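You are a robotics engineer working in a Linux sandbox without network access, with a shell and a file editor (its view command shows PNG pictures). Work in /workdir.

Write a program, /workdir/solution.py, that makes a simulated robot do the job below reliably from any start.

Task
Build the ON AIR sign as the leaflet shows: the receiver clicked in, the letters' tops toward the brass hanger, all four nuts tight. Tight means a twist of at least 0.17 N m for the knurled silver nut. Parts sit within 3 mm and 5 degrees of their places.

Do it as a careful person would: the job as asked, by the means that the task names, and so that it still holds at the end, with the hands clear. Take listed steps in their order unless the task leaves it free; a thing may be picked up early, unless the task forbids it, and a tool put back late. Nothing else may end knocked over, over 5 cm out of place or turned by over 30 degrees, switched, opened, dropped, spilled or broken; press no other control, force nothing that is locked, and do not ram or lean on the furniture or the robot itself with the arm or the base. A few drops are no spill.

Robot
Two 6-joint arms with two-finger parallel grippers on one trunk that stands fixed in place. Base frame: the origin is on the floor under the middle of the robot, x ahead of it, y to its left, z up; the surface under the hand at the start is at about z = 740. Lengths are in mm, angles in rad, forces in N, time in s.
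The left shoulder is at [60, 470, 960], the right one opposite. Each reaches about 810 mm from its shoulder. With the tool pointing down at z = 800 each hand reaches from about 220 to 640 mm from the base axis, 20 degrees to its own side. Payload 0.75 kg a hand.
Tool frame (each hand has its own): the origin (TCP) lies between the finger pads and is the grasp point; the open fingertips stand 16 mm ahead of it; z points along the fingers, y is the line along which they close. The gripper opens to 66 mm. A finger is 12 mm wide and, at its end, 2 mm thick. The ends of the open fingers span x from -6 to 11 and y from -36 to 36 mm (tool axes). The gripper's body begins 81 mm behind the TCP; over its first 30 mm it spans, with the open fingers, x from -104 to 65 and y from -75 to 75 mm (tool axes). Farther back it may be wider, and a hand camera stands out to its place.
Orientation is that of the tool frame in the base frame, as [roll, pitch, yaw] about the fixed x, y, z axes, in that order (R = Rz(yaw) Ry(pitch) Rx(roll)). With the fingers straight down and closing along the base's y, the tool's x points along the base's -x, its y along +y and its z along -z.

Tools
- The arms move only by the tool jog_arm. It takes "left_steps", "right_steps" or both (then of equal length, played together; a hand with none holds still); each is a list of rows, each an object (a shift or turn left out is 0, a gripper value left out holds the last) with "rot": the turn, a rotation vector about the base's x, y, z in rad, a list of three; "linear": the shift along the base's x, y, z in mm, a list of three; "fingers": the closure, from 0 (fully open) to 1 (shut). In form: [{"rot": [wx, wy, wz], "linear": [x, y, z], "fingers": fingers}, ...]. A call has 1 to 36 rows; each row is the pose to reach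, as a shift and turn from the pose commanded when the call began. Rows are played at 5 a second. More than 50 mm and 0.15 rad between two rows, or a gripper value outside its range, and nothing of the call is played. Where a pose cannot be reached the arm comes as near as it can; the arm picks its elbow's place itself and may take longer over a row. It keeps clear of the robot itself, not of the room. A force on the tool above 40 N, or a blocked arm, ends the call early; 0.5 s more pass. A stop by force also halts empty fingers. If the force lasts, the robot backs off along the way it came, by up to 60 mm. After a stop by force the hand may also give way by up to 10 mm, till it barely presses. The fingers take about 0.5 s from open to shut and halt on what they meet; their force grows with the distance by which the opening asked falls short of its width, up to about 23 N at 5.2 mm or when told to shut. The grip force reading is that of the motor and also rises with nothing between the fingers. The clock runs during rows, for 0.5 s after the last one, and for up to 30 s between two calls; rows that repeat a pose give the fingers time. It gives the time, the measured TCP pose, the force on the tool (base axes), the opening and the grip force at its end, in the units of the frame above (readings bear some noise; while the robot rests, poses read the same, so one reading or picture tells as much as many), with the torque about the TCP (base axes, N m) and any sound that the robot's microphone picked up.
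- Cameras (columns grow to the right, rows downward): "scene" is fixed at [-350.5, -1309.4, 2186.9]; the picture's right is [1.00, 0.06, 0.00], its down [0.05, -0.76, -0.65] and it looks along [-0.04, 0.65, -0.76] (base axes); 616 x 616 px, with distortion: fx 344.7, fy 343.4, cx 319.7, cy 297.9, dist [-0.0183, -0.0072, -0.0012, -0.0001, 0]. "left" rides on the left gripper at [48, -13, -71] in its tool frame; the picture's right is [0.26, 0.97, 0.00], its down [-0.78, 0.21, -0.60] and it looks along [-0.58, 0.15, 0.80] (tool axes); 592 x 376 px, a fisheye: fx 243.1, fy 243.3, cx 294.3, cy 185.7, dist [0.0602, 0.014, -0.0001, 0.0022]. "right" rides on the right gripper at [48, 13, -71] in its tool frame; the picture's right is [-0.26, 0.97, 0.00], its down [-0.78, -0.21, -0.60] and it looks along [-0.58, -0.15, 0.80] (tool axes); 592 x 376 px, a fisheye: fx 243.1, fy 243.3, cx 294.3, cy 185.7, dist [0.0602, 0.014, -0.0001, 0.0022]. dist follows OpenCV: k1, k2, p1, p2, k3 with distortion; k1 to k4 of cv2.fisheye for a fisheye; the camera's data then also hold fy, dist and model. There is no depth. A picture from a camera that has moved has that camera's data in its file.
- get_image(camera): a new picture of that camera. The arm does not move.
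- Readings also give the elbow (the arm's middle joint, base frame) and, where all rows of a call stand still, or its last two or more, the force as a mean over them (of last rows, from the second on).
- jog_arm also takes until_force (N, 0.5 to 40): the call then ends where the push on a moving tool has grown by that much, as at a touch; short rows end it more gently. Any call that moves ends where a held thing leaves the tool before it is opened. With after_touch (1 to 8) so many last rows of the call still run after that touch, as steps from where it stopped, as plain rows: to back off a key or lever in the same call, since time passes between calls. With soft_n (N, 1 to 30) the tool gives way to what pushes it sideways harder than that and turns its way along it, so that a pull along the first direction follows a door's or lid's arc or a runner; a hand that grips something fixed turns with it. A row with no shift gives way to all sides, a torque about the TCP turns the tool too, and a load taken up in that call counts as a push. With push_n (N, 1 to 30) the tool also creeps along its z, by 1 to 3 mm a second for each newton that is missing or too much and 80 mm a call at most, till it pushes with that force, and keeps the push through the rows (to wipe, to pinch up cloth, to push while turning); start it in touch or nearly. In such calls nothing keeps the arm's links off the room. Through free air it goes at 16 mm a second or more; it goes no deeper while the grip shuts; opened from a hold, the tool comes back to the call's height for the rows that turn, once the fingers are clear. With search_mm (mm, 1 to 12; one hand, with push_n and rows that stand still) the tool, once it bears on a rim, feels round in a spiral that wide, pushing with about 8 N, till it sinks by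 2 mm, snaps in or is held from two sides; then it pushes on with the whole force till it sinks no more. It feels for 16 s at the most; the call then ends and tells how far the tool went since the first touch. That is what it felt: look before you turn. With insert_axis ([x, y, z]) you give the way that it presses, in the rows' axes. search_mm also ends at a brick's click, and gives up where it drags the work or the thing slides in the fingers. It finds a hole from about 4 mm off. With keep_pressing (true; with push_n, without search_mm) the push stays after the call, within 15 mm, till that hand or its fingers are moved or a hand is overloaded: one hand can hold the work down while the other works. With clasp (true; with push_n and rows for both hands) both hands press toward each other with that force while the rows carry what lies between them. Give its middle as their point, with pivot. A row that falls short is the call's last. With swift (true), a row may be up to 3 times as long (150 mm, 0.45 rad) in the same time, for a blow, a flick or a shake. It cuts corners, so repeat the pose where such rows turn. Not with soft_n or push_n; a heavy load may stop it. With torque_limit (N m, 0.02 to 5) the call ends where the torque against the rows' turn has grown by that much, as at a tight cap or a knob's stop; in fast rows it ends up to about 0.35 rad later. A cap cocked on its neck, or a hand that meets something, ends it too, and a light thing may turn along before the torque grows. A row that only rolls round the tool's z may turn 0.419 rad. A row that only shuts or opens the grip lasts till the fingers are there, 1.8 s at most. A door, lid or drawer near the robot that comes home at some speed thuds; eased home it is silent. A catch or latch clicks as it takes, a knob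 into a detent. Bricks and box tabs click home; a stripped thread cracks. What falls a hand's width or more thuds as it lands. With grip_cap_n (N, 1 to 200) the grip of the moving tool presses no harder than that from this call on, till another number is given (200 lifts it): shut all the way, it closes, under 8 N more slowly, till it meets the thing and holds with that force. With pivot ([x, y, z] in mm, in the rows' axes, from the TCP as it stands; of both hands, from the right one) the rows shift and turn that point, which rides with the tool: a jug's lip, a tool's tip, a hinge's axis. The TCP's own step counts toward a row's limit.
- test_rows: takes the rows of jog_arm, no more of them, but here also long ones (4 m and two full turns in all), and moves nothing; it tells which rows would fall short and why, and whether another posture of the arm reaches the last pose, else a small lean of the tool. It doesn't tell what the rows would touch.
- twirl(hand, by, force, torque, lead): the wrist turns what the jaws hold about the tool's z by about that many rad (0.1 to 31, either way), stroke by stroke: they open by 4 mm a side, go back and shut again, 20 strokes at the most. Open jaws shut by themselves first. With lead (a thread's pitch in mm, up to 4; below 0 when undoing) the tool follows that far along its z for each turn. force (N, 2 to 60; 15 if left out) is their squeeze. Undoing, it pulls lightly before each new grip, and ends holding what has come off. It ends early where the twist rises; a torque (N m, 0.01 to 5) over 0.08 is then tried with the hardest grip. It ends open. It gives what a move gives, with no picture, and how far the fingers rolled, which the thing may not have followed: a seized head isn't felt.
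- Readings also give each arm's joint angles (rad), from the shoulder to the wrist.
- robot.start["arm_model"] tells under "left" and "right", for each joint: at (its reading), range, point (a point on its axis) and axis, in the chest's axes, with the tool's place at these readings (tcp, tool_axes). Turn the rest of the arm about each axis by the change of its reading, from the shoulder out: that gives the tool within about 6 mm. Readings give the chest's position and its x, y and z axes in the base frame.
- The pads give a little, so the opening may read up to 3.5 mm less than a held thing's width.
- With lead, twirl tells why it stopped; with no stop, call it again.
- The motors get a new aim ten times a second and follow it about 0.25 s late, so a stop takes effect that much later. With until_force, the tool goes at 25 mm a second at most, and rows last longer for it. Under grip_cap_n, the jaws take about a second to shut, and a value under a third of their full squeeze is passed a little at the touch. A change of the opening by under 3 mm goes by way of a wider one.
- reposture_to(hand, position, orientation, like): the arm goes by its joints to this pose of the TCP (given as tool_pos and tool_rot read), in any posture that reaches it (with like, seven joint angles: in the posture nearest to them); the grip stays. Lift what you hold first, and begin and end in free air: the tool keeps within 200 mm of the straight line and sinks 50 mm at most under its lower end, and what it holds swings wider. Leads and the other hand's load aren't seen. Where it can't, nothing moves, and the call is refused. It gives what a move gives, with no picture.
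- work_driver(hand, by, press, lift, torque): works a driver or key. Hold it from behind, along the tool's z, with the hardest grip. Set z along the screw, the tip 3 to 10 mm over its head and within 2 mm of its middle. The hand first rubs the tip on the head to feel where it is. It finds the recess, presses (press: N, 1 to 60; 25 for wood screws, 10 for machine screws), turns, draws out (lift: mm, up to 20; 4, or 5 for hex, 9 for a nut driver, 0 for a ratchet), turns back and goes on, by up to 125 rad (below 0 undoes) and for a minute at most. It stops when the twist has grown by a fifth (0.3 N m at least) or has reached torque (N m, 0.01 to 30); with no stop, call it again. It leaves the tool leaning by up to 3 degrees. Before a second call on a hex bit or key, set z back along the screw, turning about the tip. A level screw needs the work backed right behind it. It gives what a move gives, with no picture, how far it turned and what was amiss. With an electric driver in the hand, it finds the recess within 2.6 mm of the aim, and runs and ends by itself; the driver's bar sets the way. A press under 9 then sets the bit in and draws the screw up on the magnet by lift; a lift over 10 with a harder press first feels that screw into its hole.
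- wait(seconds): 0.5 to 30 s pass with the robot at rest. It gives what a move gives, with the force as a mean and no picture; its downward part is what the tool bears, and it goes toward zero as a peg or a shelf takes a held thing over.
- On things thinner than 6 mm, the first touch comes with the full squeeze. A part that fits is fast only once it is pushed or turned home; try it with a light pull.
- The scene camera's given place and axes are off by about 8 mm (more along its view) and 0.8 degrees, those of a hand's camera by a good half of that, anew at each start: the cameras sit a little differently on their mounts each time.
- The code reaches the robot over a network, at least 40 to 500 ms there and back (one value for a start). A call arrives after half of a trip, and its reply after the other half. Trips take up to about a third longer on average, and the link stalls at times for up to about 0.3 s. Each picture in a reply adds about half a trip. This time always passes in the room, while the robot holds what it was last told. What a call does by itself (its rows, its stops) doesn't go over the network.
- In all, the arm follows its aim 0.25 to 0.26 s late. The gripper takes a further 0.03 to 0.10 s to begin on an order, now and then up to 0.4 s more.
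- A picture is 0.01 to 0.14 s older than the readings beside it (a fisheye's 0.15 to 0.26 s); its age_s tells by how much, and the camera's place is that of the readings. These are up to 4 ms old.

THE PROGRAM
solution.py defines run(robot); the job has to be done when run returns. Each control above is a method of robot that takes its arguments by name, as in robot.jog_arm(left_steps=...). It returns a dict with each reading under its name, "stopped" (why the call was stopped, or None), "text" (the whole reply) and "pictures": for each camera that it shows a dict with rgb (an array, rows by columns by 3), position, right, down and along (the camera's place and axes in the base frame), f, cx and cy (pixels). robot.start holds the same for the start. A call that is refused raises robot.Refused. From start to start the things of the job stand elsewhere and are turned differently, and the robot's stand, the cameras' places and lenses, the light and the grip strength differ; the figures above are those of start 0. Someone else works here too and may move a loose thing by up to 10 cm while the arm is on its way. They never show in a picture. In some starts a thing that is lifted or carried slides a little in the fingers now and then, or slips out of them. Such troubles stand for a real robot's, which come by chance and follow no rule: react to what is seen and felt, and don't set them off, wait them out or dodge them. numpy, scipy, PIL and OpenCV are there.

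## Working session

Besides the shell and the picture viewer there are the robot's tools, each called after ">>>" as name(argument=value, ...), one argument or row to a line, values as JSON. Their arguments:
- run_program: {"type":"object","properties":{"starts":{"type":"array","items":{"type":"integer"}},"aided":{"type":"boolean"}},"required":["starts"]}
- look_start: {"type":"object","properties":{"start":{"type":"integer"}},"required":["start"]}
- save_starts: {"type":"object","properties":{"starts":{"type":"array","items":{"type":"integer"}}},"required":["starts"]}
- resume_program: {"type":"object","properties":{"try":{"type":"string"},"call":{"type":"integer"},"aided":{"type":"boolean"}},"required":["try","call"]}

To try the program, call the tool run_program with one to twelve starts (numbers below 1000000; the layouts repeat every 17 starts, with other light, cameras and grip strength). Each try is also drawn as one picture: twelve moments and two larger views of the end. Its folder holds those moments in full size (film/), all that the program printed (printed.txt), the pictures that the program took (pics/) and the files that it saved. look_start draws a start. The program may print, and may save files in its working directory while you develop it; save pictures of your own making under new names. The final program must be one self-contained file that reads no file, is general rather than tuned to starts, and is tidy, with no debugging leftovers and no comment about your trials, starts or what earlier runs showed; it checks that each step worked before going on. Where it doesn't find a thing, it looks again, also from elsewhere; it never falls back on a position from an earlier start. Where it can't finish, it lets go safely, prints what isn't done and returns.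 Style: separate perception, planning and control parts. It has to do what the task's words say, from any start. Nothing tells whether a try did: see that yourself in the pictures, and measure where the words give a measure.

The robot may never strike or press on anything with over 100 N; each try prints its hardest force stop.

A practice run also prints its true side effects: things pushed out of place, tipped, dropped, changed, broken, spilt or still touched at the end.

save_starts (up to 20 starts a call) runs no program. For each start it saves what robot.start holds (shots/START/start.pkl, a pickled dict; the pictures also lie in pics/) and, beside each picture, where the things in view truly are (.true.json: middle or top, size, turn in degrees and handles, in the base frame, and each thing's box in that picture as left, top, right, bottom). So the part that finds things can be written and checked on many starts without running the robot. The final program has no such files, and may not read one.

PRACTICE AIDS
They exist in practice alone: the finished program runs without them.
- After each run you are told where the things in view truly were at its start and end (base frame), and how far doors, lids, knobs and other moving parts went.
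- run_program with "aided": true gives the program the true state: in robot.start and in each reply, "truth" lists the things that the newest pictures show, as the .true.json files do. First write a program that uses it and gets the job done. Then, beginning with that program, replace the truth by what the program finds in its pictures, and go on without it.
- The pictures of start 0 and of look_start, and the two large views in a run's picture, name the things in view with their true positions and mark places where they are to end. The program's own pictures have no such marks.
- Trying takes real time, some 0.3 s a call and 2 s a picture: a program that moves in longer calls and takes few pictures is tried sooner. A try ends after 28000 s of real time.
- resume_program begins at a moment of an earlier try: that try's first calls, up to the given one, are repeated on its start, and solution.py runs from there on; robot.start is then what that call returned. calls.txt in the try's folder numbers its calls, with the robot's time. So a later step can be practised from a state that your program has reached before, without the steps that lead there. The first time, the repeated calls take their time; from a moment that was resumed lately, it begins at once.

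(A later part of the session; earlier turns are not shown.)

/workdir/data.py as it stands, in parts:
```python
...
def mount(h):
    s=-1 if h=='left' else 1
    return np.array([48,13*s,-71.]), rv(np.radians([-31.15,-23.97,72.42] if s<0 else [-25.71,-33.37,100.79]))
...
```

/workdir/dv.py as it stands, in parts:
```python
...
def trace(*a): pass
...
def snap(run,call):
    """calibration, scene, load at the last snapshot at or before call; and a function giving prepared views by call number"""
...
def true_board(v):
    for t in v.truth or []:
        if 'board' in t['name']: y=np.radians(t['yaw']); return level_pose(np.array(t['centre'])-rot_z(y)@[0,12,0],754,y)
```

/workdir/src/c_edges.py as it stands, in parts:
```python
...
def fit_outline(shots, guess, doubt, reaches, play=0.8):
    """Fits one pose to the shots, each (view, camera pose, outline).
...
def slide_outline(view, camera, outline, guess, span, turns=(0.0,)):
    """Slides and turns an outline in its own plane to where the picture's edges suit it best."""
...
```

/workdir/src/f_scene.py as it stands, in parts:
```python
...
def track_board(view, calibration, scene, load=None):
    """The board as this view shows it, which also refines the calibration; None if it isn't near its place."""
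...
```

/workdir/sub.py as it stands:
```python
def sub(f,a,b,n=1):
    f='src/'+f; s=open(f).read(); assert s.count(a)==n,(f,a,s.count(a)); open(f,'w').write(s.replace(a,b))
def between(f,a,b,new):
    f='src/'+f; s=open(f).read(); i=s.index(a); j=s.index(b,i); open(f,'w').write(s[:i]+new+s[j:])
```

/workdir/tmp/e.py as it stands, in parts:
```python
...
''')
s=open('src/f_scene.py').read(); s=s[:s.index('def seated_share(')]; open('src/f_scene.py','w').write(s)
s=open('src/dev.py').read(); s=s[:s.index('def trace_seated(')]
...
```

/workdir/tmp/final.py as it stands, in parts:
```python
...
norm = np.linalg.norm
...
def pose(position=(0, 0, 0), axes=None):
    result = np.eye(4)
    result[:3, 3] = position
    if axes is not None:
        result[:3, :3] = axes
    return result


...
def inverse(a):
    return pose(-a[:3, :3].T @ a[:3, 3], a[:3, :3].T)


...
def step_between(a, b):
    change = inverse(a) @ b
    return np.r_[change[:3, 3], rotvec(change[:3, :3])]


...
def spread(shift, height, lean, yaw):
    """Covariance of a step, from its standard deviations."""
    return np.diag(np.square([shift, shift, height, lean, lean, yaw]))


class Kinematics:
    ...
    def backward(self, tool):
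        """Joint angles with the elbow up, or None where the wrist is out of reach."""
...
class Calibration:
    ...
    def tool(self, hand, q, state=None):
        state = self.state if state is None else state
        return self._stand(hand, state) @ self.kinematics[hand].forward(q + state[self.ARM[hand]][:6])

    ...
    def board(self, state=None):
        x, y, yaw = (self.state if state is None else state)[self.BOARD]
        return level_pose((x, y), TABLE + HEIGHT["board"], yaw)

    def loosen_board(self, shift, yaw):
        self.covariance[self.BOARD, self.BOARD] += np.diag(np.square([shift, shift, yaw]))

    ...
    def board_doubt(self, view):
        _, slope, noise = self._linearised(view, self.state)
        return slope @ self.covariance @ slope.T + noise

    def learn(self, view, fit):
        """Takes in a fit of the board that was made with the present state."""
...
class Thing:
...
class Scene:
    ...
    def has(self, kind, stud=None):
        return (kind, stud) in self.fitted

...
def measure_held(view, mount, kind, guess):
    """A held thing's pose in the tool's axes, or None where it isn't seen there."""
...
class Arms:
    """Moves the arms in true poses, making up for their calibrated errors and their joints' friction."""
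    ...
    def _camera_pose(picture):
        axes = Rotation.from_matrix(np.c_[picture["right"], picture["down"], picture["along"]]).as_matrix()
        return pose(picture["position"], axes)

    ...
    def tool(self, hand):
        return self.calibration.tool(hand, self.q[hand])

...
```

View /workdir/tmp/a.png

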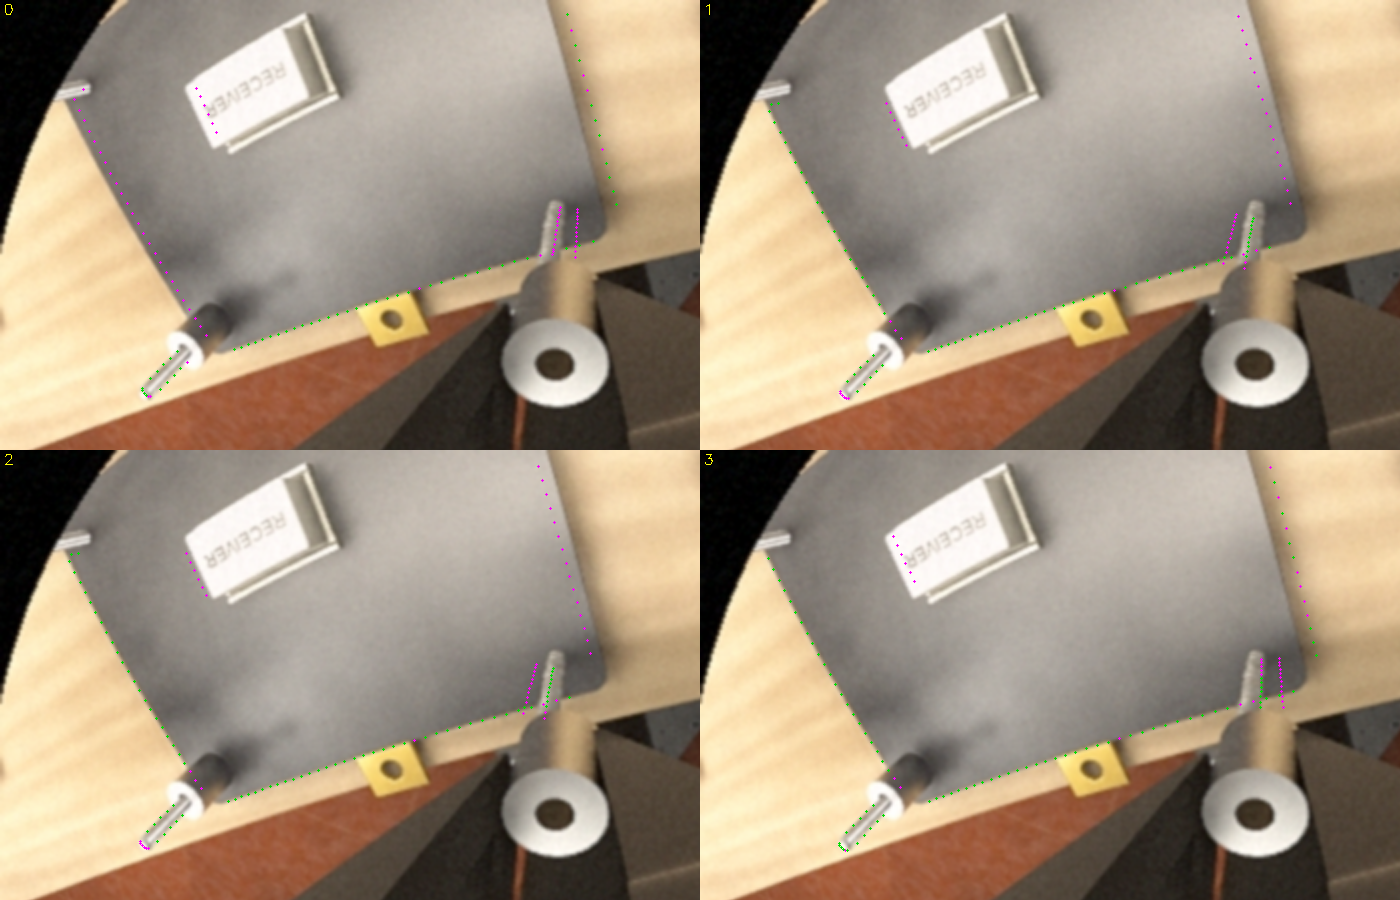

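```bash
cd /workdir && cat > t73.py <<'P'
import dv
from dv import *
import copy, multiprocessing as mp
def track2(view, calibration, scene, load=None):
    camera, guess = calibration.camera(view), calibration.board()
    over = load and Thing(load.kind, inverse(guess) @ calibration.tool(view.hand, view.q) @ load.pose)
    outline = functools.partial(sign_outline, scene=scene, load=over)
    doubt = 2 * calibration.board_doubt(view) + spread(1.5, 0.1, 0.001, 0.015)
    play = 1.3 if scene.has("frame") else 0.8
    fit = fit_outline([(view, camera, outline)], guess, doubt, (5, 3, 2, 2), play)
    def starts():
        if NEW: yield [guess @ pose(shift) for shift in ((4.5, 0, 0), (-4.5, 0, 0), (0, 4.5, 0), (0, -4.5, 0))]
        for span, turn in ((8, 0.06), (22, 0.2)):
            yield [slide_outline(view, camera, outline, guess, span, np.linspace(-turn, turn, 7))]
    if fit.share < 0.72:
      for group in starts():
        other = max((fit_outline([(view, camera, outline)], s, doubt, (5, 3, 2, 2), play) for s in group), key=lambda f: f.agreeing)
        fit = other if other.agreeing > 1.1 * fit.agreeing and other.share > fit.share else fit
        if fit.share >= 0.72: break
    change = step_between(guess, fit.pose)
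    if fit.share < (0.5 if norm(change[:2]) < 4 else 0.62) or fit.agreeing < 25:
        return (guess if fit.shown < 40 else None), fit.share
    seen = inverse(camera) @ fit.pose
    calibration.loosen_board(0.3 + max(0.0, norm(change[:2]) - 1), 0.003 + abs(change[5]))
    calibration.learn(view, fit)
    return calibration.camera(view) @ seen, fit.share
def job(run):
    global NEW
    out=[]; n=0
    S=pickle.load(open(f'runs/{run}/snaps.pkl','rb')); st,log=pickle.load(open(f'runs/{run}/log.pkl','rb'))
    L=[l.split() for l in open(f'runs/{run}/trace.txt')]; ks=sorted(S)
    for w in L:
        if len(w)<5 or w[1]!='FIT': continue
        a,h=int(w[0]),w[4]; b=min([k for k in ks if k>a]+[len(log)])
        B=[(int(x[0]),float(x[4])) for x in L if len(x)>4 and x[1]=='board' and a<int(x[0])<=b and any(y[:2]==[x[0],'held'] for y in L)]
        if not B or min(s for c,s in B)>0.73: continue
        R=[]
        for NEW in (0,1):
            C,sc,load,view=snap(run,a); ld=load[h]; r=[]
            for c,_ in B:
                v=view(c); q=C.kinematics[h].backward(Arms._camera_pose(log[c-1][2]['pictures'][h])@inverse(S[a]['arms']['nominal_mount'][h])); v.q=v.q if q is None else q
                m=measure_held(v,C.mount[h],ld.kind,ld.pose); ld.pose=ld.pose if m is None else m
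                bd,sh=track2(v,C,sc,ld); tb=true_board(v)
                r.append((bd,sh,tb))
            R.append(r)
        n+=len(B)
        for (c,_),(b0,s0,tb),(b1,s1,_) in zip(B,*R):
            if (b0 is None)!=(b1 is None) or (b0 is not None and norm(step_between(b0,b1)[:3])>1.5):
                e=lambda b:'none' if b is None else '' if tb is None else step_between(tb,b)[:2]
                out.append(f'{run} {w[2]} {c} old {s0:.2f} {e(b0)} new {s1:.2f} {e(b1)} '+('' if b0 is None or b1 is None else str(step_between(b0,b1)[:3])))
    return out[:6]+[f'{run} n {n} diffs {len(out)}']
if __name__=='__main__':
    cv2.setNumThreads(1)
    runs=[p.split('/')[1] for a in sys.argv[1:] for p in sorted(glob.glob(f'runs/{a}*/log.pkl'))]
    with mp.Pool(3,maxtasksperchild=1) as P:
        for o in P.imap(job,runs): print('\n'.join(o),flush=True)
P
nproc; free -g | head -2; OMP_NUM_THREADS=1 timeout 570 python t73.py 024 021
```

```text
2
               total        used        free      shared  buff/cache   available
Mem:               3           0           2           0           1           3
024_start510 n 28 diffs 0
024_start511 n 30 diffs 0
024_start513 nut 725 old 0.73  new 0.79  [ 2.02 -0.4   1.82]
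024_start513 nut 728 old 0.71  new 0.69  [2.15 0.08 1.91]
024_start513 nut 731 old 0.83  new 0.73  [2.29 0.22 1.98]
024_start513 nut 733 old 0.74  new 0.72  [ 2.17 -0.02  1.88]
024_start513 n 16 diffs 4
024_start515 n 48 diffs 0
024_start516 n 5 diffs 0
```

```bash
cd /workdir && pkill -f t73.py; sed -i 's/mp.Pool(3,/mp.Pool(1,/' t73.py; OMP_NUM_THREADS=1 timeout 570 python t73.py 024_start517 021 024_start519 024_start52 017
```

```text
024_start517 long 252 old 0.63  new 0.82  [-4.8  -0.61  1.11]
024_start517 long 254 old 0.68  new 0.82  [-6.95 -1.1   1.25]
024_start517 long 258 old 0.68  new 0.82  [-6.87 -0.95  0.85]
024_start517 long 261 old 0.68  new 0.80  [-7.05 -0.93  0.73]
024_start517 long 263 old 0.68  new 0.83  [-7.13 -0.81  0.44]
024_start517 long 265 old 0.70  new 0.85  [-7.48 -0.87  0.57]
024_start517 n 90 diffs 35
021_start408 n 9 diffs 0
021_start409 n 67 diffs 0
021_start410 n 15 diffs 0
021_start412 n 28 diffs 0
021_start414 n 10 diffs 0
021_start416 n 29 diffs 0
021_start417 n 34 diffs 0
021_start419 n 14 diffs 0
021_start420 n 17 diffs 0
021_start422 n 5 diffs 0
021_start423 n 23 diffs 0
021_start424 n 43 diffs 0
024_start519 n 23 diffs 0
024_start520 n 33 diffs 0
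024_start521 n 19 diffs 0
024_start522 n 20 diffs 0
024_start523 n 15 diffs 0
024_start524 n 15 diffs 0
017_start306 n 7 diffs 0
017_start308 n 21 diffs 0
017_start309 n 11 diffs 0
017_start310 n 28 diffs 0
017_start311 n 40 diffs 0
017_start313 nut 629 old 0.65 [2.97695833 3.87236424] new 0.62 [2.6267673  4.84690847] [-0.35352305  0.97777116  1.58632312]
017_start313 n 46 diffs 1
017_start314 n 6 diffs 0
017_start316 n 6 diffs 0
017_start317 n 13 diffs 0
017_start318 n 13 diffs 0
017_start319 n 27 diffs 0
017_start322 n 32 diffs 0
```

```bash
cd /workdir && python - <<'P'
from sub import *
sub('f_scene.py','''    fit = fit_outline([(view, camera, outline)], guess, doubt, (5, 3, 2, 2), play)
    for span, turn in ((8, 0.06), (22, 0.2)):
        if fit.share < 0.72:
            start = slide_outline(view, camera, outline, guess, span, np.linspace(-turn, turn, 7))
            other = fit_outline([(view, camera, outline)], start, doubt, (5, 3, 2, 2), play)
            fit = other if other.agreeing > 1.1 * fit.agreeing and other.share > fit.share else fit
''','''
    def better(fit, start):
        other = fit_outline([(view, camera, outline)], start, doubt, (5, 3, 2, 2), play)
        return other if fit is None or other.agreeing > 1.1 * fit.agreeing and other.share > fit.share else fit

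    fit = better(None, guess)
    for span, turn in ((8, 0.06), (22, 0.2)):
        if fit.share < 0.72:
            fit = better(fit, slide_outline(view, camera, outline, guess, span, np.linspace(-turn, turn, 7)))
    for axis, shift in itertools.product((0, 1), (-4.5, 4.5)):
        if fit.share < 0.72:
            fit = better(fit, guess @ pose(shift * np.eye(3)[axis]))
''')
s=open('t73.py').read()
s=s.replace("bd,sh=track2(v,C,sc,ld);","bd,sh=track3(v,C,sc,ld) if NEW else track2(v,C,sc,ld);").replace("def job(run):","""def track3(*a):
    got=[]; dv.trace=lambda *t: got.append(t[3]) if t[0]=='board' else 0
    return track_board(*a),got[-1]
def job(run):""")
open('t73.py','w').write(s)
P
OMP_NUM_THREADS=1 timeout 570 python t73.py 024 017_start313 021 | grep -v "diffs 0"
```

```text
024_start517 long 252 old 0.63  new 0.82  [-4.79992857 -0.60797958  1.10502211]
024_start517 long 254 old 0.68  new 0.82  [-6.95077278 -1.0988013   1.24934432]
024_start517 long 258 old 0.68  new 0.82  [-6.87220785 -0.94543573  0.85359059]
024_start517 long 261 old 0.68  new 0.80  [-7.04600804 -0.92863624  0.72684893]
024_start517 long 263 old 0.68  new 0.83  [-7.1300523  -0.8124829   0.44071845]
024_start517 long 265 old 0.70  new 0.85  [-7.47680927 -0.86978394  0.56772475]
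024_start517 n 90 diffs 33
```

```bash
cd /workdir && cp -r src old/src_025 && timeout 200 python toy.py "[0]" 0.003 2>&1 | tail -1 | cut -c1-200; python final.py solution.py && cp solution.py old/final_025.py && grep -n -E "print\(|open\(|pickle|^import|^from" solution.py; grep -n "^# [A-Z]" solution.py; python -c "import solution; print(solution.run)"
```

```text
0 undone 0 {'the left arm force': 3, 'the right arm force': 1}  t 1346 cpu 11
unused arg receiver_outline eye
2498 lines; longest 125 0
7:import functools
8:import itertools
9:import re
10:from contextlib import suppress
11:from dataclasses import dataclass, field, replace
13:import cv2
14:import numpy as np
15:from scipy.spatial import cKDTree
16:from scipy.spatial.transform import Rotation
2474:                print("Setback:", trouble)
2489:                print("Setback:", trouble)
2497:    print("Not done: " + ", ".join(left) if left else "The sign is built.")
19:# Geometry
166:# The kit. A thing's own frame has its origin in the middle of its top face; the board's
171:# The robot's stand: no table lies nearer than its front, and the arms don't go under its top.
188:# The height of each part's top face over the board's, once it is in its place.
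190:# How far each part goes down from meeting the studs' tips, or the socket's rim, to its place.
193:# The wooden H that the frame or the plate comes on: its bars' half sizes and middles.
205:# The fingers in tool axes, as (x, distance outward from half the opening, z).
240:# Perception: pictures and outlines
301:# An outline has one row for each point on an edge: its place, the edge's direction, the
493:# Perception: fitting outlines to pictures
611:# Perception: where the hands and the board truly are
686:# Perception: finding things on the table
948:# Perception: the sign as built so far, and what the hands hold
1192:# Planning
1331:# The frame is taken by the middle of a long bar, the plate by the letter I: (grip, width, opening).
1649:# Control
2143:# The job
2146:# What makes a step fail: a trouble, or a picture from which nothing can be worked out.
<function run at 0x7fb001b05620>
```

>>> run_program(
  starts=[612,614,615,616,618,619,620,623,625,626,627,628],
)

```text
start 612: the program ran to its end; ended at 1688 s after 926 calls; force stops 0; side effects: none; picture: runs/025_start612/film.png
truly, at the start (base frame, mm): studded back board middle [473.0, -115.0, 774.0], turned -91.0 degrees; gold frame middle [495.0, 190.0, 757.0], turned -90.0 degrees; lettered clear plate middle [492.0, -441.0, 759.0], turned 72.0 degrees; long silver spacer middle [314.0, 126.0, 752.0], turned -136.0 degrees; short black spacer middle [292.0, 72.0, 747.0], turned -123.0 degrees; long silver spacer middle [347.0, -156.0, 752.0], turned 145.0 degrees; short black spacer middle [349.0, -264.0, 747.0], turned -14.0 degrees; long silver spacer middle [240.0, 162.0, 752.0], turned -100.0 degrees; short black spacer middle [444.0, 48.0, 747.0], turned -152.0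 degrees; long silver spacer middle [354.0, -330.0, 752.0], turned -100.0 degrees; short black spacer middle [272.0, -436.0, 747.0], turned -129.0 degrees; white receiver middle [325.0, -97.0, 748.0], turned -106.0 degrees; knurled silver nut middle [318.0, 170.0, 747.0], turned -9.0 degrees; knurled silver nut middle [279.0, -328.0, 747.0], turned 93.0 degrees; knurled silver nut middle [606.0, 32.0, 747.0], turned 114.0 degrees; knurled silver nut middle [250.0, -200.0, 747.0], turned 160.0 degrees
truly, at the end (base frame, mm): studded back board middle [325.0, 5.0, 774.0], turned -93.0 degrees; gold frame middle [313.0, 5.0, 781.0], turned -94.0 degrees; lettered clear plate middle [313.0, 5.0, 806.0], turned -93.0 degrees; short black spacer middle [377.0, 86.0, 791.0], turned -88.0 degrees; long silver spacer middle [368.0, -81.0, 766.0], turned 105.0 degrees; short black spacer middle [368.0, -81.0, 791.0], turned -62.0 degrees; long silver spacer middle [258.0, 93.0, 766.0], turned 106.0 degrees; short black spacer middle [259.0, 93.0, 791.0], turned 69.0 degrees; long silver spacer middle [250.0, -74.0, 766.0], turned 47.0 degrees; short black spacer middle [250.0, -74.0, 791.0], turned 32.0 degrees; white receiver middle [295.0, 7.0, 763.0], turned -93.0 degrees; knurled silver nut middle [259.0, 93.0, 809.0], turned -113.0 degrees; knurled silver nut middle [377.0, 86.0, 809.0], turned -14.0 degrees; knurled silver nut middle [367.0, -81.0, 809.0], turned 134.0 degrees; shipping label middle [458.0, 555.0, 815.0], turned -90.0 degrees; label feeder middle [496.0, 555.0, 777.0], turned -90.0 degrees
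truly, parts that move: teal mailer right inner wall turns from 90 (shut) to 0 (open) degrees: 0 at the start, 0 to 0 on the way, 0 at the end; teal mailer right wall top turns from 90 (shut) to 0 (open) degrees: 0 at the start, 0 to 0 on the way, 0 at the end; teal mailer right outer wall turns from 90 (shut) to 0 (open) degrees: -0 at the start, -0 to -0 on the way, -0 at the end; teal mailer right back ear turns from 90 (shut) to 0 (open) degrees: 0 at the start, 0 to 0 on the way, 0 at the end; teal mailer right front ear turns from 90 (shut) to 0 (open) degrees: -0 at the start, -0 to -0 on the way, -0 at the end
The sign is built.

start 614: the program ran to its end; ended at 1707 s after 892 calls; force stops 0; side effects: none; picture: runs/025_start614/film.png
truly, at the start (base frame, mm): studded back board middle [437.0, -80.0, 774.0], turned -90.0 degrees; gold frame middle [495.0, 190.0, 757.0], turned -90.0 degrees; lettered clear plate middle [552.0, -422.0, 761.0], turned -79.0 degrees; long silver spacer middle [371.0, 177.0, 752.0], turned 90.0 degrees; short black spacer middle [319.0, 44.0, 747.0], turned 80.0 degrees; long silver spacer middle [291.0, -361.0, 752.0], turned -55.0 degrees; short black spacer middle [263.0, -205.0, 747.0], turned 146.0 degrees; long silver spacer middle [358.0, 137.0, 752.0], turned -130.0 degrees; short black spacer middle [278.0, -63.0, 747.0], turned -19.0 degrees; long silver spacer middle [560.0, -166.0, 752.0], turned -126.0 degrees; short black spacer middle [275.0, -424.0, 747.0], turned 93.0 degrees; white receiver middle [354.0, -300.0, 748.0], turned 41.0 degrees; knurled silver nut middle [286.0, 209.0, 747.0], turned -170.0 degrees; knurled silver nut middle [488.0, -247.0, 747.0], turned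 88.0 degrees; knurled silver nut middle [369.0, 84.0, 747.0], turned 22.0 degrees; knurled silver nut middle [308.0, -129.0, 747.0], turned -50.0 degrees
truly, at the end (base frame, mm): studded back board middle [334.0, -25.0, 774.0], turned -94.0 degrees; gold frame middle [323.0, -25.0, 781.0], turned -94.0 degrees; lettered clear plate middle [323.0, -24.0, 806.0], turned -95.0 degrees; short black spacer middle [386.0, 56.0, 791.0], turned 150.0 degrees; long silver spacer middle [257.0, -103.0, 766.0], turned 83.0 degrees; short black spacer middle [374.0, -112.0, 791.0], turned 64.0 degrees; short black spacer middle [269.0, 64.0, 791.0], turned -110.0 degrees; long silver spacer middle [374.0, -112.0, 766.0], turned 110.0 degrees; short black spacer middle [257.0, -103.0, 791.0], turned -115.0 degrees; white receiver middle [304.0, -23.0, 763.0], turned 86.0 degrees; knurled silver nut middle [387.0, 56.0, 809.0], turned -177.0 degrees; knurled silver nut middle [375.0, -112.0, 809.0], turned 77.0 degrees; knurled silver nut middle [269.0, 64.0, 809.0], turned -57.0 degrees; knurled silver nut middle [257.0, -103.0, 809.0], turned -10.0 degrees; shipping label middle [458.0, 555.0, 815.0], turned -90.0 degrees; label feeder middle [496.0, 555.0, 777.0], turned -90.0 degrees
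truly, parts that move: teal mailer right inner wall turns from 90 (shut) to 0 (open) degrees: 0 at the start, 0 to 0 on the way, 0 at the end; teal mailer right wall top turns from 90 (shut) to 0 (open) degrees: 0 at the start, 0 to 0 on the way, 0 at the end; teal mailer right outer wall turns from 90 (shut) to 0 (open) degrees: -0 at the start, -0 to -0 on the way, -0 at the end; teal mailer right front ear turns from 90 (shut) to 0 (open) degrees: -0 at the start, -0 to -0 on the way, -0 at the end
Setback: the long silver spacer was no longer in its place
The sign is built.

start 615: the program ran to its end; ended at 1820 s after 1004 calls; force stops 0; side effects: none; picture: runs/025_start615/film.png
truly, at the start (base frame, mm): studded back board middle [457.0, 32.0, 774.0], turned 85.0 degrees; gold frame middle [495.0, 290.0, 757.0], turned -90.0 degrees; lettered clear plate middle [460.0, -316.0, 762.0], turned 33.0 degrees; long silver spacer middle [590.0, 113.0, 752.0], turned 57.0 degrees; short black spacer middle [437.0, 433.0, 747.0], turned -90.0 degrees; long silver spacer middle [600.0, -54.0, 752.0], turned 79.0 degrees; short black spacer middle [292.0, -209.0, 747.0], turned 111.0 degrees; long silver spacer middle [296.0, 287.0, 752.0], turned -16.0 degrees; short black spacer middle [325.0, 32.0, 747.0], turned 73.0 degrees; long silver spacer middle [499.0, -114.0, 752.0], turned 116.0 degrees; short black spacer middle [236.0, -122.0, 747.0], turned 19.0 degrees; white receiver middle [347.0, 211.0, 748.0], turned -40.0 degrees; knurled silver nut middle [271.0, 239.0, 747.0], turned 46.0 degrees; knurled silver nut middle [583.0, 25.0, 747.0], turned 175.0 degrees; knurled silver nut middle [302.0, 152.0, 747.0], turned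 54.0 degrees; knurled silver nut middle [301.0, -295.0, 747.0], turned 124.0 degrees
truly, at the end (base frame, mm): studded back board middle [305.0, 1.0, 774.0], turned 85.0 degrees; gold frame middle [317.0, 1.0, 781.0], turned -95.0 degrees; lettered clear plate middle [318.0, 1.0, 806.0], turned 85.0 degrees; long silver spacer middle [370.0, -87.0, 766.0], turned -22.0 degrees; short black spacer middle [266.0, 89.0, 791.0], turned 120.0 degrees; long silver spacer middle [384.0, 79.0, 766.0], turned 166.0 degrees; short black spacer middle [252.0, -78.0, 791.0], turned -117.0 degrees; short black spacer middle [383.0, 80.0, 791.0], turned 127.0 degrees; long silver spacer middle [252.0, -79.0, 766.0], turned -96.0 degrees; short black spacer middle [369.0, -88.0, 791.0], turned 15.0 degrees; white receiver middle [335.0, -1.0, 763.0], turned -95.0 degrees; knurled silver nut middle [383.0, 79.0, 809.0], turned 30.0 degrees; knurled silver nut middle [369.0, -88.0, 809.0], turned -37.0 degrees; shipping label middle [458.0, 655.0, 815.0], turned -90.0 degrees; label feeder middle [496.0, 655.0, 777.0], turned -90.0 degrees
truly, parts that move: teal mailer right inner wall turns from 90 (shut) to 0 (open) degrees: 0 at the start, 0 to 0 on the way, 0 at the end
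Setback: the knurled nut was no longer in its place
The sign is built.

start 616: the program ran to its end; ended at 1807 s after 894 calls; force stops 0; side effects: none; picture: runs/025_start616/film.png
truly, at the start (base frame, mm): studded back board middle [543.0, 20.0, 774.0], turned -5.0 degrees; gold frame middle [545.0, 340.0, 757.0], turned -90.0 degrees; lettered clear plate middle [428.0, -187.0, 759.0], turned -174.0 degrees; long silver spacer middle [359.0, 133.0, 752.0], turned 70.0 degrees; short black spacer middle [490.0, 176.0, 747.0], turned -93.0 degrees; long silver spacer middle [290.0, 6.0, 752.0], turned -11.0 degrees; short black spacer middle [419.0, -360.0, 747.0], turned 22.0 degrees; long silver spacer middle [358.0, 203.0, 752.0], turned 18.0 degrees; short black spacer middle [338.0, 310.0, 747.0], turned -11.0 degrees; long silver spacer middle [377.0, -350.0, 752.0], turned 134.0 degrees; short black spacer middle [288.0, -309.0, 747.0], turned 164.0 degrees; white receiver middle [352.0, 56.0, 748.0], turned 141.0 degrees; knurled silver nut middle [299.0, 167.0, 747.0], turned 9.0 degrees; knurled silver nut middle [350.0, 2.0, 747.0], turned -180.0 degrees; knurled silver nut middle [386.0, 360.0, 747.0], turned -67.0 degrees; knurled silver nut middle [347.0, -55.0, 747.0], turned -148.0 degrees
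truly, at the end (base frame, mm): studded back board middle [386.0, -2.0, 774.0], turned -82.0 degrees; gold frame middle [375.0, -4.0, 781.0], turned -82.0 degrees; lettered clear plate middle [375.0, -3.0, 806.0], turned -82.0 degrees; short black spacer middle [422.0, 87.0, 791.0], turned -56.0 degrees; long silver spacer middle [327.0, -95.0, 766.0], turned 103.0 degrees; short black spacer middle [327.0, -95.0, 791.0], turned -168.0 degrees; short black spacer middle [305.0, 71.0, 791.0], turned -157.0 degrees; short black spacer middle [444.0, -79.0, 791.0], turned 127.0 degrees; white receiver middle [356.0, -6.0, 763.0], turned 98.0 degrees; knurled silver nut middle [421.0, 87.0, 809.0], turned 4.0 degrees; knurled silver nut middle [327.0, -95.0, 809.0], turned -99.0 degrees; knurled silver nut middle [304.0, 72.0, 809.0], turned -178.0 degrees; knurled silver nut middle [444.0, -79.0, 809.0], turned 131.0 degrees; shipping label middle [508.0, 705.0, 815.0], turned -90.0 degrees; label feeder middle [546.0, 705.0, 777.0], turned -90.0 degrees
The sign is built.

start 618: the program ran to its end; ended at 1589 s after 872 calls; force stops 0; side effects: none; picture: runs/025_start618/film.png
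truly, at the start (base frame, mm): studded back board middle [418.0, -42.0, 774.0], turned -83.0 degrees; gold frame middle [495.0, 240.0, 757.0], turned -90.0 degrees; lettered clear plate middle [432.0, -396.0, 759.0], turned 87.0 degrees; long silver spacer middle [555.0, -24.0, 752.0], turned 22.0 degrees; short black spacer middle [254.0, 118.0, 747.0], turned 169.0 degrees; long silver spacer middle [543.0, -169.0, 752.0], turned 105.0 degrees; short black spacer middle [487.0, -193.0, 747.0], turned 16.0 degrees; long silver spacer middle [292.0, -40.0, 752.0], turned -114.0 degrees; short black spacer middle [334.0, 216.0, 747.0], turned 94.0 degrees; long silver spacer middle [294.0, -451.0, 752.0], turned 52.0 degrees; short black spacer middle [341.0, -201.0, 747.0], turned -171.0 degrees; white receiver middle [274.0, 24.0, 748.0], turned -11.0 degrees; knurled silver nut middle [320.0, 372.0, 747.0], turned 48.0 degrees; knurled silver nut middle [250.0, -102.0, 747.0], turned 139.0 degrees; knurled silver nut middle [299.0, 275.0, 747.0], turned 126.0 degrees; knurled silver nut middle [248.0, -337.0, 747.0], turned -118.0 degrees
truly, at the end (base frame, mm): studded back board middle [357.0, -7.0, 774.0], turned -85.0 degrees; gold frame middle [346.0, -9.0, 781.0], turned -85.0 degrees; lettered clear plate middle [346.0, -8.0, 806.0], turned -85.0 degrees; short black spacer middle [397.0, 80.0, 791.0], turned -103.0 degrees; long silver spacer middle [412.0, -86.0, 766.0], turned 64.0 degrees; short black spacer middle [412.0, -87.0, 791.0], turned -31.0 degrees; short black spacer middle [280.0, 70.0, 791.0], turned -34.0 degrees; long silver spacer middle [294.0, -96.0, 766.0], turned -124.0 degrees; short black spacer middle [294.0, -97.0,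 791.0], turned -32.0 degrees; white receiver middle [327.0, -9.0, 763.0], turned -85.0 degrees; knurled silver nut middle [397.0, 81.0, 809.0], turned 99.0 degrees; knurled silver nut middle [411.0, -86.0, 809.0], turned 172.0 degrees; knurled silver nut middle [279.0, 71.0, 809.0], turned 39.0 degrees; knurled silver nut middle [294.0, -97.0, 809.0], turned 5.0 degrees; shipping label middle [458.0, 605.0, 815.0], turned -90.0 degrees; label feeder middle [496.0, 605.0, 777.0], turned -90.0 degrees
truly, parts that move: teal mailer right inner wall turns from 90 (shut) to 0 (open) degrees: 0 at the start, 0 to 0 on the way, 0 at the end; teal mailer right wall top turns from 90 (shut) to 0 (open) degrees: 0 at the start, 0 to 0 on the way, 0 at the end
Setback: the short black spacer was no longer in its place
The sign is built.

start 619: the program ran to its end; ended at 1508 s after 865 calls; force stops 0; side effects: none; picture: runs/025_start619/film.png
truly, at the start (base frame, mm): studded back board middle [477.0, 198.0, 774.0], turned 179.0 degrees; gold frame middle [545.0, 440.0, 757.0], turned -90.0 degrees; lettered clear plate middle [542.0, -149.0, 762.0], turned 113.0 degrees; long silver spacer middle [298.0, 271.0, 752.0], turned 107.0 degrees; short black spacer middle [425.0, 355.0, 747.0], turned -119.0 degrees; long silver spacer middle [333.0, -45.0, 752.0], turned 173.0 degrees; short black spacer middle [341.0, -121.0, 747.0], turned -167.0 degrees; long silver spacer middle [431.0, 414.0, 752.0], turned -31.0 degrees; short black spacer middle [629.0, 300.0, 747.0], turned 161.0 degrees; long silver spacer middle [299.0, -104.0, 752.0], turned 173.0 degrees; short black spacer middle [464.0, -199.0, 747.0], turned 41.0 degrees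; white receiver middle [314.0, 466.0, 748.0], turned 116.0 degrees; knurled silver nut middle [642.0, 167.0, 747.0], turned 115.0 degrees; knurled silver nut middle [401.0, 47.0, 747.0], turned 29.0 degrees; knurled silver nut middle [343.0, 101.0, 747.0], turned 73.0 degrees; knurled silver nut middle [405.0, -122.0, 747.0], turned -180.0 degrees
truly, at the end (base frame, mm): studded back board middle [335.0, 20.0, 774.0], turned 87.0 degrees; gold frame middle [348.0, 19.0, 781.0], turned -93.0 degrees; lettered clear plate middle [347.0, 18.0, 806.0], turned 87.0 degrees; short black spacer middle [293.0, 106.0, 791.0], turned 72.0 degrees; long silver spacer middle [402.0, -68.0, 766.0], turned 126.0 degrees; short black spacer middle [283.0, -62.0, 791.0], turned -38.0 degrees; short black spacer middle [411.0, 100.0, 791.0], turned 129.0 degrees; long silver spacer middle [283.0, -61.0, 766.0], turned -84.0 degrees; white receiver middle [365.0, 18.0, 763.0], turned 87.0 degrees; knurled silver nut middle [411.0, 100.0, 809.0], turned 161.0 degrees; knurled silver nut middle [283.0, -61.0, 809.0], turned 46.0 degrees; knurled silver nut middle [293.0, 106.0, 809.0], turned -1.0 degrees
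The sign is built.

start 620: the program ran to its end; ended at 1806 s after 1011 calls; force stops 0; side effects: none; picture: runs/025_start620/film.png
truly, at the start (base frame, mm): studded back board middle [535.0, -73.0, 774.0], turned -167.0 degrees; gold frame middle [545.0, 240.0, 757.0], turned -90.0 degrees; lettered clear plate middle [447.0, -309.0, 762.0], turned -98.0 degrees; long silver spacer middle [409.0, 279.0, 752.0], turned -150.0 degrees; short black spacer middle [381.0, -113.0, 747.0], turned -92.0 degrees; long silver spacer middle [341.0, -121.0, 752.0], turned -39.0 degrees; short black spacer middle [386.0, -29.0, 747.0], turned 46.0 degrees; long silver spacer middle [435.0, 118.0, 752.0], turned 148.0 degrees; short black spacer middle [555.0, 70.0, 747.0], turned -178.0 degrees; long silver spacer middle [325.0, -360.0, 752.0], turned 9.0 degrees; short black spacer middle [408.0, -393.0, 747.0], turned 7.0 degrees; white receiver middle [626.0, 75.0, 748.0], turned -61.0 degrees; knurled silver nut middle [411.0, 376.0, 747.0], turned 85.0 degrees; knurled silver nut middle [296.0, -144.0, 747.0], turned -156.0 degrees; knurled silver nut middle [358.0, 174.0, 747.0], turned 164.0 degrees; knurled silver nut middle [320.0, -9.0, 747.0], turned 105.0 degrees
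truly, at the end (base frame, mm): studded back board middle [346.0, -6.0, 774.0], turned -95.0 degrees; gold frame middle [334.0, -6.0, 781.0], turned -94.0 degrees; lettered clear plate middle [334.0, -6.0, 806.0], turned -94.0 degrees; long silver spacer middle [387.0, -93.0, 766.0], turned -74.0 degrees; short black spacer middle [268.0, -84.0, 791.0], turned 179.0 degrees; short black spacer middle [282.0, 83.0, 791.0], turned 40.0 degrees; long silver spacer middle [268.0, -84.0, 766.0], turned 155.0 degrees; white receiver middle [316.0, -3.0, 763.0], turned -93.0 degrees; knurled silver nut middle [282.0, 84.0, 809.0], turned -31.0 degrees; knurled silver nut middle [399.0, 74.0, 809.0], turned -133.0 degrees; knurled silver nut middle [268.0, -84.0, 809.0], turned -176.0 degrees; shipping label middle [508.0, 605.0, 815.0], turned -90.0 degrees; label feeder middle [546.0, 605.0, 777.0], turned -90.0 degrees; teal mailer right inner wall middle [415.0, 756.0, 741.0], turned to 0.0 degrees (shut 90.0, open 0.0)
truly, parts that move: teal mailer right inner wall turns from 90 (shut) to 0 (open) degrees: 0 at the start, 0 to 0 on the way, 0 at the end; teal mailer right wall top turns from 90 (shut) to 0 (open) degrees: 0 at the start, 0 to 0 on the way, 0 at the end
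Setback: the right arm stopped in row 9 (right hand): the held thing left the tool
The sign is built.

start 623: the program ran to its end; ended at 1652 s after 919 calls; force stops 0; side effects: none; picture: runs/025_start623/film.png
truly, at the start (base frame, mm): studded back board middle [451.0, -49.0, 774.0], turned -90.0 degrees; gold frame middle [495.0, 190.0, 757.0], turned -90.0 degrees; lettered clear plate middle [485.0, -386.0, 762.0], turned 135.0 degrees; long silver spacer middle [290.0, -168.0, 752.0], turned -79.0 degrees; short black spacer middle [571.0, -61.0, 747.0], turned -105.0 degrees; long silver spacer middle [246.0, -38.0, 752.0], turned 140.0 degrees; short black spacer middle [320.0, -349.0, 747.0], turned 66.0 degrees; long silver spacer middle [357.0, 233.0, 752.0], turned 49.0 degrees; short black spacer middle [291.0, 276.0, 747.0], turned 108.0 degrees; short black spacer middle [297.0, 41.0, 747.0], turned 78.0 degrees; white receiver middle [300.0, -128.0, 748.0], turned -4.0 degrees; knurled silver nut middle [339.0, 123.0, 747.0], turned -137.0 degrees; knurled silver nut middle [301.0, -276.0, 747.0], turned 61.0 degrees; knurled silver nut middle [303.0, -38.0, 747.0], turned 40.0 degrees; knurled silver nut middle [478.0, -188.0, 747.0], turned 78.0 degrees; studio sign leaflet middle [735.0, -109.0, 873.0], turned -93.0 degrees
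truly, at the end (base frame, mm): studded back board middle [324.0, -28.0, 774.0], turned -93.0 degrees; gold frame middle [312.0, -28.0, 781.0], turned -92.0 degrees; lettered clear plate middle [311.0, -27.0, 806.0], turned -93.0 degrees; long silver spacer middle [249.0, -108.0, 766.0], turned 53.0 degrees; short black spacer middle [367.0, -114.0, 791.0], turned -41.0 degrees; short black spacer middle [249.0, -108.0, 791.0], turned -132.0 degrees; short black spacer middle [375.0, 53.0, 791.0], turned 141.0 degrees; long silver spacer middle [367.0, -113.0, 766.0], turned -76.0 degrees; short black spacer middle [257.0, 59.0, 791.0], turned -44.0 degrees; white receiver middle [294.0, -26.0, 763.0], turned -93.0 degrees; knurled silver nut middle [375.0, 54.0, 809.0], turned -150.0 degrees; knurled silver nut middle [367.0, -114.0, 809.0], turned 66.0 degrees; knurled silver nut middle [257.0, 59.0, 809.0], turned -67.0 degrees; knurled silver nut middle [249.0, -108.0, 809.0], turned 138.0 degrees; shipping label middle [458.0, 555.0, 815.0], turned -90.0 degrees; label feeder middle [496.0, 555.0, 777.0], turned -90.0 degrees
truly, parts that move: teal mailer right inner wall turns from 90 (shut) to 0 (open) degrees: 0 at the start, 0 to 0 on the way, 0 at the end; teal mailer right wall top turns from 90 (shut) to 0 (open) degrees: 0 at the start, 0 to 0 on the way, 0 at the end; teal mailer right back ear turns from 90 (shut) to 0 (open) degrees: 0 at the start, 0 to 0 on the way, 0 at the end; teal mailer right outer wall turns from 90 (shut) to 0 (open) degrees: -0 at the start, -0 to -0 on the way, -0 at the end; teal mailer right front ear turns from 90 (shut) to 0 (open) degrees: -0 at the start, -0 to -0 on the way, -0 at the end
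The sign is built.

start 625: the program ran to its end; ended at 1688 s after 919 calls; force stops 0; side effects: none; picture: runs/025_start625/film.png
truly, at the start (base frame, mm): studded back board middle [428.0, -35.0, 774.0], turned -89.0 degrees; gold frame middle [495.0, 240.0, 757.0], turned -90.0 degrees; lettered clear plate middle [540.0, -390.0, 759.0], turned 172.0 degrees; long silver spacer middle [546.0, 35.0, 752.0], turned -107.0 degrees; short black spacer middle [266.0, -101.0, 747.0], turned -162.0 degrees; long silver spacer middle [285.0, -223.0, 752.0], turned -104.0 degrees; short black spacer middle [457.0, -169.0, 747.0], turned 14.0 degrees; long silver spacer middle [237.0, 224.0, 752.0], turned -74.0 degrees; short black spacer middle [260.0, 335.0, 747.0], turned -79.0 degrees; long silver spacer middle [359.0, -236.0, 752.0], turned 51.0 degrees; white receiver middle [328.0, 156.0, 748.0], turned 33.0 degrees; knurled silver nut middle [358.0, 256.0, 747.0], turned 15.0 degrees; knurled silver nut middle [298.0, -282.0, 747.0], turned 137.0 degrees; knurled silver nut middle [352.0, 321.0, 747.0], turned 105.0 degrees; knurled silver nut middle [303.0, -4.0, 747.0], turned -89.0 degrees
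truly, at the end (base frame, mm): studded back board middle [327.0, -8.0, 774.0], turned -86.0 degrees; gold frame middle [316.0, -10.0, 781.0], turned -86.0 degrees; lettered clear plate middle [315.0, -11.0, 806.0], turned -86.0 degrees; short black spacer middle [368.0, 78.0, 791.0], turned 105.0 degrees; long silver spacer middle [262.0, -97.0, 766.0], turned 36.0 degrees; short black spacer middle [262.0, -98.0, 791.0], turned 168.0 degrees; short black spacer middle [251.0, 70.0, 791.0], turned 112.0 degrees; long silver spacer middle [380.0, -89.0, 766.0], turned 2.0 degrees; short black spacer middle [380.0, -89.0, 791.0], turned 172.0 degrees; white receiver middle [297.0, -10.0, 763.0], turned -86.0 degrees; knurled silver nut middle [369.0, 79.0, 809.0], turned 79.0 degrees; knurled silver nut middle [262.0, -97.0, 809.0], turned -130.0 degrees; knurled silver nut middle [251.0, 71.0, 809.0], turned -157.0 degrees; knurled silver nut middle [380.0, -89.0, 809.0], turned -159.0 degrees; shipping label middle [458.0, 605.0, 815.0], turned -90.0 degrees; label feeder middle [496.0, 605.0, 777.0], turned -90.0 degrees
truly, parts that move: teal mailer right inner wall turns from 90 (shut) to 0 (open) degrees: 0 at the start, 0 to 0 on the way, 0 at the end; teal mailer right wall top turns from 90 (shut) to 0 (open) degrees: 0 at the start, 0 to 0 on the way, 0 at the end
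Setback: the left arm stopped in row 12 (left hand): the held thing left the tool
The sign is built.

start 626: the program ran to its end; ended at 1541 s after 857 calls; force stops 0; side effects: none; picture: runs/025_start626/film.png
truly, at the start (base frame, mm): studded back board middle [419.0, 22.0, 774.0], turned -89.0 degrees; gold frame middle [495.0, 290.0, 757.0], turned -90.0 degrees; lettered clear plate middle [421.0, -315.0, 762.0], turned 97.0 degrees; long silver spacer middle [424.0, -126.0, 752.0], turned -120.0 degrees; short black spacer middle [520.0, 161.0, 747.0], turned 125.0 degrees; long silver spacer middle [607.0, -349.0, 752.0], turned -58.0 degrees; short black spacer middle [247.0, -269.0, 747.0], turned -50.0 degrees; long silver spacer middle [262.0, 273.0, 752.0], turned 7.0 degrees; short black spacer middle [248.0, 133.0, 747.0], turned -179.0 degrees; short black spacer middle [243.0, -206.0, 747.0], turned 168.0 degrees; white receiver middle [288.0, -45.0, 748.0], turned -115.0 degrees; knurled silver nut middle [585.0, 55.0, 747.0], turned -96.0 degrees; knurled silver nut middle [322.0, -243.0, 747.0], turned -65.0 degrees; knurled silver nut middle [333.0, 240.0, 747.0], turned 69.0 degrees; knurled silver nut middle [300.0, -164.0, 747.0], turned 70.0 degrees; studio sign leaflet middle [750.0, 12.0, 873.0], turned -95.0 degrees
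truly, at the end (base frame, mm): studded back board middle [335.0, -1.0, 774.0], turned -91.0 degrees; gold frame middle [323.0, -1.0, 781.0], turned -91.0 degrees; lettered clear plate middle [324.0, -2.0, 806.0], turned -91.0 degrees; long silver spacer middle [263.0, -84.0, 766.0], turned -32.0 degrees; short black spacer middle [266.0, 83.0, 791.0], turned -9.0 degrees; long silver spacer middle [381.0, -85.0, 766.0], turned -88.0 degrees; short black spacer middle [263.0, -85.0, 791.0], turned 100.0 degrees; short black spacer middle [384.0, 81.0, 791.0], turned 33.0 degrees; short black spacer middle [380.0, -86.0, 791.0], turned 140.0 degrees; white receiver middle [305.0, -1.0, 763.0], turned -91.0 degrees; knurled silver nut middle [384.0, 82.0, 809.0], turned -76.0 degrees; knurled silver nut middle [263.0, -84.0, 809.0], turned -17.0 degrees; knurled silver nut middle [266.0, 84.0, 809.0], turned -32.0 degrees; knurled silver nut middle [381.0, -86.0, 809.0], turned 47.0 degrees; label feeder middle [496.0, 655.0, 777.0], turned -90.0 degrees
truly, parts that move: teal mailer right inner wall turns from 90 (shut) to 0 (open) degrees: 0 at the start, 0 to 0 on the way, 0 at the end
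The sign is built.

start 627: the program ran to its end; ended at 1755 s after 988 calls; force stops 0; side effects: none; picture: runs/025_start627/film.png
truly, at the start (base frame, mm): studded back board middle [549.0, -79.0, 774.0], turned -2.0 degrees; gold frame middle [545.0, 190.0, 757.0], turned -90.0 degrees; lettered clear plate middle [321.0, -483.0, 761.0], turned 5.0 degrees; long silver spacer middle [384.0, -13.0, 752.0], turned 42.0 degrees; short black spacer middle [400.0, 228.0, 747.0], turned -33.0 degrees; long silver spacer middle [394.0, -285.0, 752.0], turned -140.0 degrees; short black spacer middle [437.0, -339.0, 747.0], turned 10.0 degrees; long silver spacer middle [318.0, 229.0, 752.0], turned 2.0 degrees; short black spacer middle [328.0, 31.0, 747.0], turned 91.0 degrees; long silver spacer middle [411.0, 144.0, 752.0], turned 18.0 degrees; short black spacer middle [636.0, -371.0, 747.0], turned 110.0 degrees; white receiver middle [366.0, -98.0, 748.0], turned 49.0 degrees; knurled silver nut middle [580.0, 46.0, 747.0], turned 113.0 degrees; knurled silver nut middle [400.0, -176.0, 747.0], turned -24.0 degrees; knurled silver nut middle [429.0, 79.0, 747.0], turned 115.0 degrees; knurled silver nut middle [336.0, -471.0, 747.0], turned 164.0 degrees
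truly, at the end (base frame, mm): studded back board middle [374.0, -19.0, 774.0], turned -98.0 degrees; gold frame middle [362.0, -18.0, 781.0], turned -99.0 degrees; lettered clear plate middle [362.0, -17.0, 806.0], turned -98.0 degrees; short black spacer middle [433.0, 57.0, 791.0], turned 26.0 degrees; long silver spacer middle [292.0, -92.0, 766.0], turned 2.0 degrees; short black spacer middle [292.0, -91.0, 791.0], turned 151.0 degrees; short black spacer middle [316.0, 74.0, 791.0], turned -41.0 degrees; short black spacer middle [409.0, -109.0, 791.0], turned 64.0 degrees; white receiver middle [344.0, -15.0, 763.0], turned 82.0 degrees; knurled silver nut middle [433.0, 57.0, 809.0], turned 121.0 degrees; knurled silver nut middle [292.0, -92.0, 809.0], turned 17.0 degrees; knurled silver nut middle [316.0, 74.0, 809.0], turned 26.0 degrees; shipping label middle [508.0, 555.0, 815.0], turned -90.0 degrees; label feeder middle [546.0, 555.0, 777.0], turned -90.0 degrees; teal mailer right inner wall middle [415.0, 706.0, 741.0], turned to 0.0 degrees (shut 90.0, open 0.0); teal mailer right front ear middle [329.0, 785.0, 741.0], turned to -0.0 degrees (shut 90.0, open 0.0)
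truly, parts that move: teal mailer right inner wall turns from 90 (shut) to 0 (open) degrees: 0 at the start, 0 to 0 on the way, 0 at the end; teal mailer right wall top turns from 90 (shut) to 0 (open) degrees: 0 at the start, 0 to 0 on the way, 0 at the end; teal mailer right outer wall turns from 90 (shut) to 0 (open) degrees: -0 at the start, -0 to -0 on the way, -0 at the end; teal mailer right front ear turns from 90 (shut) to 0 (open) degrees: -0 at the start, -0 to -0 on the way, -0 at the end
Setback: the short black spacer has slid in the fingers
The sign is built.

start 628: the program ran to its end; ended at 2579 s after 1545 calls; force stops 18, the hardest at 48 N; side effects: none; picture: runs/025_start628/film.png
truly, at the start (base frame, mm): studded back board middle [482.0, 72.0, 774.0], turned 89.0 degrees; gold frame middle [545.0, 290.0, 757.0], turned -90.0 degrees; lettered clear plate middle [453.0, -338.0, 759.0], turned 86.0 degrees; long silver spacer middle [374.0, 232.0, 752.0], turned 131.0 degrees; short black spacer middle [609.0, 149.0, 747.0], turned 39.0 degrees; long silver spacer middle [462.0, -70.0, 752.0], turned 163.0 degrees; short black spacer middle [679.0, -188.0, 747.0], turned 179.0 degrees; long silver spacer middle [346.0, -16.0, 752.0], turned 5.0 degrees; short black spacer middle [415.0, 228.0, 747.0], turned 9.0 degrees; long silver spacer middle [335.0, 40.0, 752.0], turned 54.0 degrees; short black spacer middle [332.0, -77.0, 747.0], turned -120.0 degrees; white receiver middle [331.0, 97.0, 748.0], turned -90.0 degrees; knurled silver nut middle [324.0, 234.0, 747.0], turned -44.0 degrees; knurled silver nut middle [295.0, -18.0, 747.0], turned -161.0 degrees; knurled silver nut middle [423.0, 363.0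, 747.0], turned 135.0 degrees; knurled silver nut middle [326.0, -145.0, 747.0], turned 87.0 degrees
truly, at the end (base frame, mm): studded back board middle [349.0, 26.0, 774.0], turned 87.0 degrees; gold frame middle [361.0, 25.0, 781.0], turned -93.0 degrees; lettered clear plate middle [362.0, 26.0, 806.0], turned 87.0 degrees; short black spacer middle [414.0, -62.0, 791.0], turned 52.0 degrees; short black spacer middle [425.0, 107.0, 791.0], turned -80.0 degrees; long silver spacer middle [298.0, -55.0, 766.0], turned 138.0 degrees; short black spacer middle [297.0, -55.0, 791.0], turned -16.0 degrees; white receiver middle [379.0, 24.0, 763.0], turned -93.0 degrees; knurled silver nut middle [307.0, 112.0, 809.0], turned -130.0 degrees; knurled silver nut middle [298.0, -56.0, 815.0], turned -84.0 degrees; knurled silver nut middle [423.0, 363.0, 747.0], turned 135.0 degrees; knurled silver nut middle [310.0, -154.0, 747.0], turned 90.0 degrees; label feeder middle [546.0, 655.0, 777.0], turned -90.0 degrees
truly, parts that move: teal mailer right inner wall turns from 90 (shut) to 0 (open) degrees: 0 at the start, 0 to 0 on the way, 0 at the end
Setback: the long silver spacer was no longer in its place
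Setback: the gold frame would not go into its place
Setback: the right arm stopped in row 24 (right hand): the held thing left the tool
Setback: the right arm stopped in row 4 (right hand): the force on the tool passed its limit at 40 N
Setback: the right arm stopped in row 3 (right hand): the force on the tool passed its limit at 40 N
Setback: the right arm stopped in row 4 (right hand): the force on the tool passed its limit at 40 N
Setback: the right arm stopped in row 3 (right hand): the force on the tool passed its limit at 46 N
Setback: the right arm stopped in row 3 (right hand): the force on the tool passed its limit at 45 N
Setback: the right arm stopped in row 4 (right hand): the force on the tool passed its limit at 40 N
Setback: the right arm stopped in row 4 (right hand): the force on the tool passed its limit at 40 N
Setback: the right arm stopped in row 3 (right hand): the force on the tool passed its limit at 40 N
Setback: the right arm stopped in row 3 (right hand): the force on the tool passed its limit at 40 N
Setback: the right arm stopped in row 4 (right hand): the force on the tool passed its limit at 44 N
Setback: the right arm stopped in row 3 (right hand): the force on the tool passed its limit at 48 N
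Setback: the right arm stopped in row 4 (right hand): the force on the tool passed its limit at 40 N
Setback: the right arm stopped in row 4 (right hand): the force on the tool passed its limit at 40 N
Setback: the right arm stopped in row 4 (right hand): the force on the tool passed its limit at 41 N
Setback: the right arm stopped in row 3 (right hand): the force on the tool passed its limit at 46 N
Setback: the right arm stopped in row 4 (right hand): the force on the tool passed its limit at 44 N
Setback: the right arm stopped in row 4 (right hand): the force on the tool passed its limit at 40 N
Setback: the right arm stopped in row 3 (right hand): the force on the tool passed its limit at 40 N
Not done: knurled nut, knurled nut, knurled nut
```

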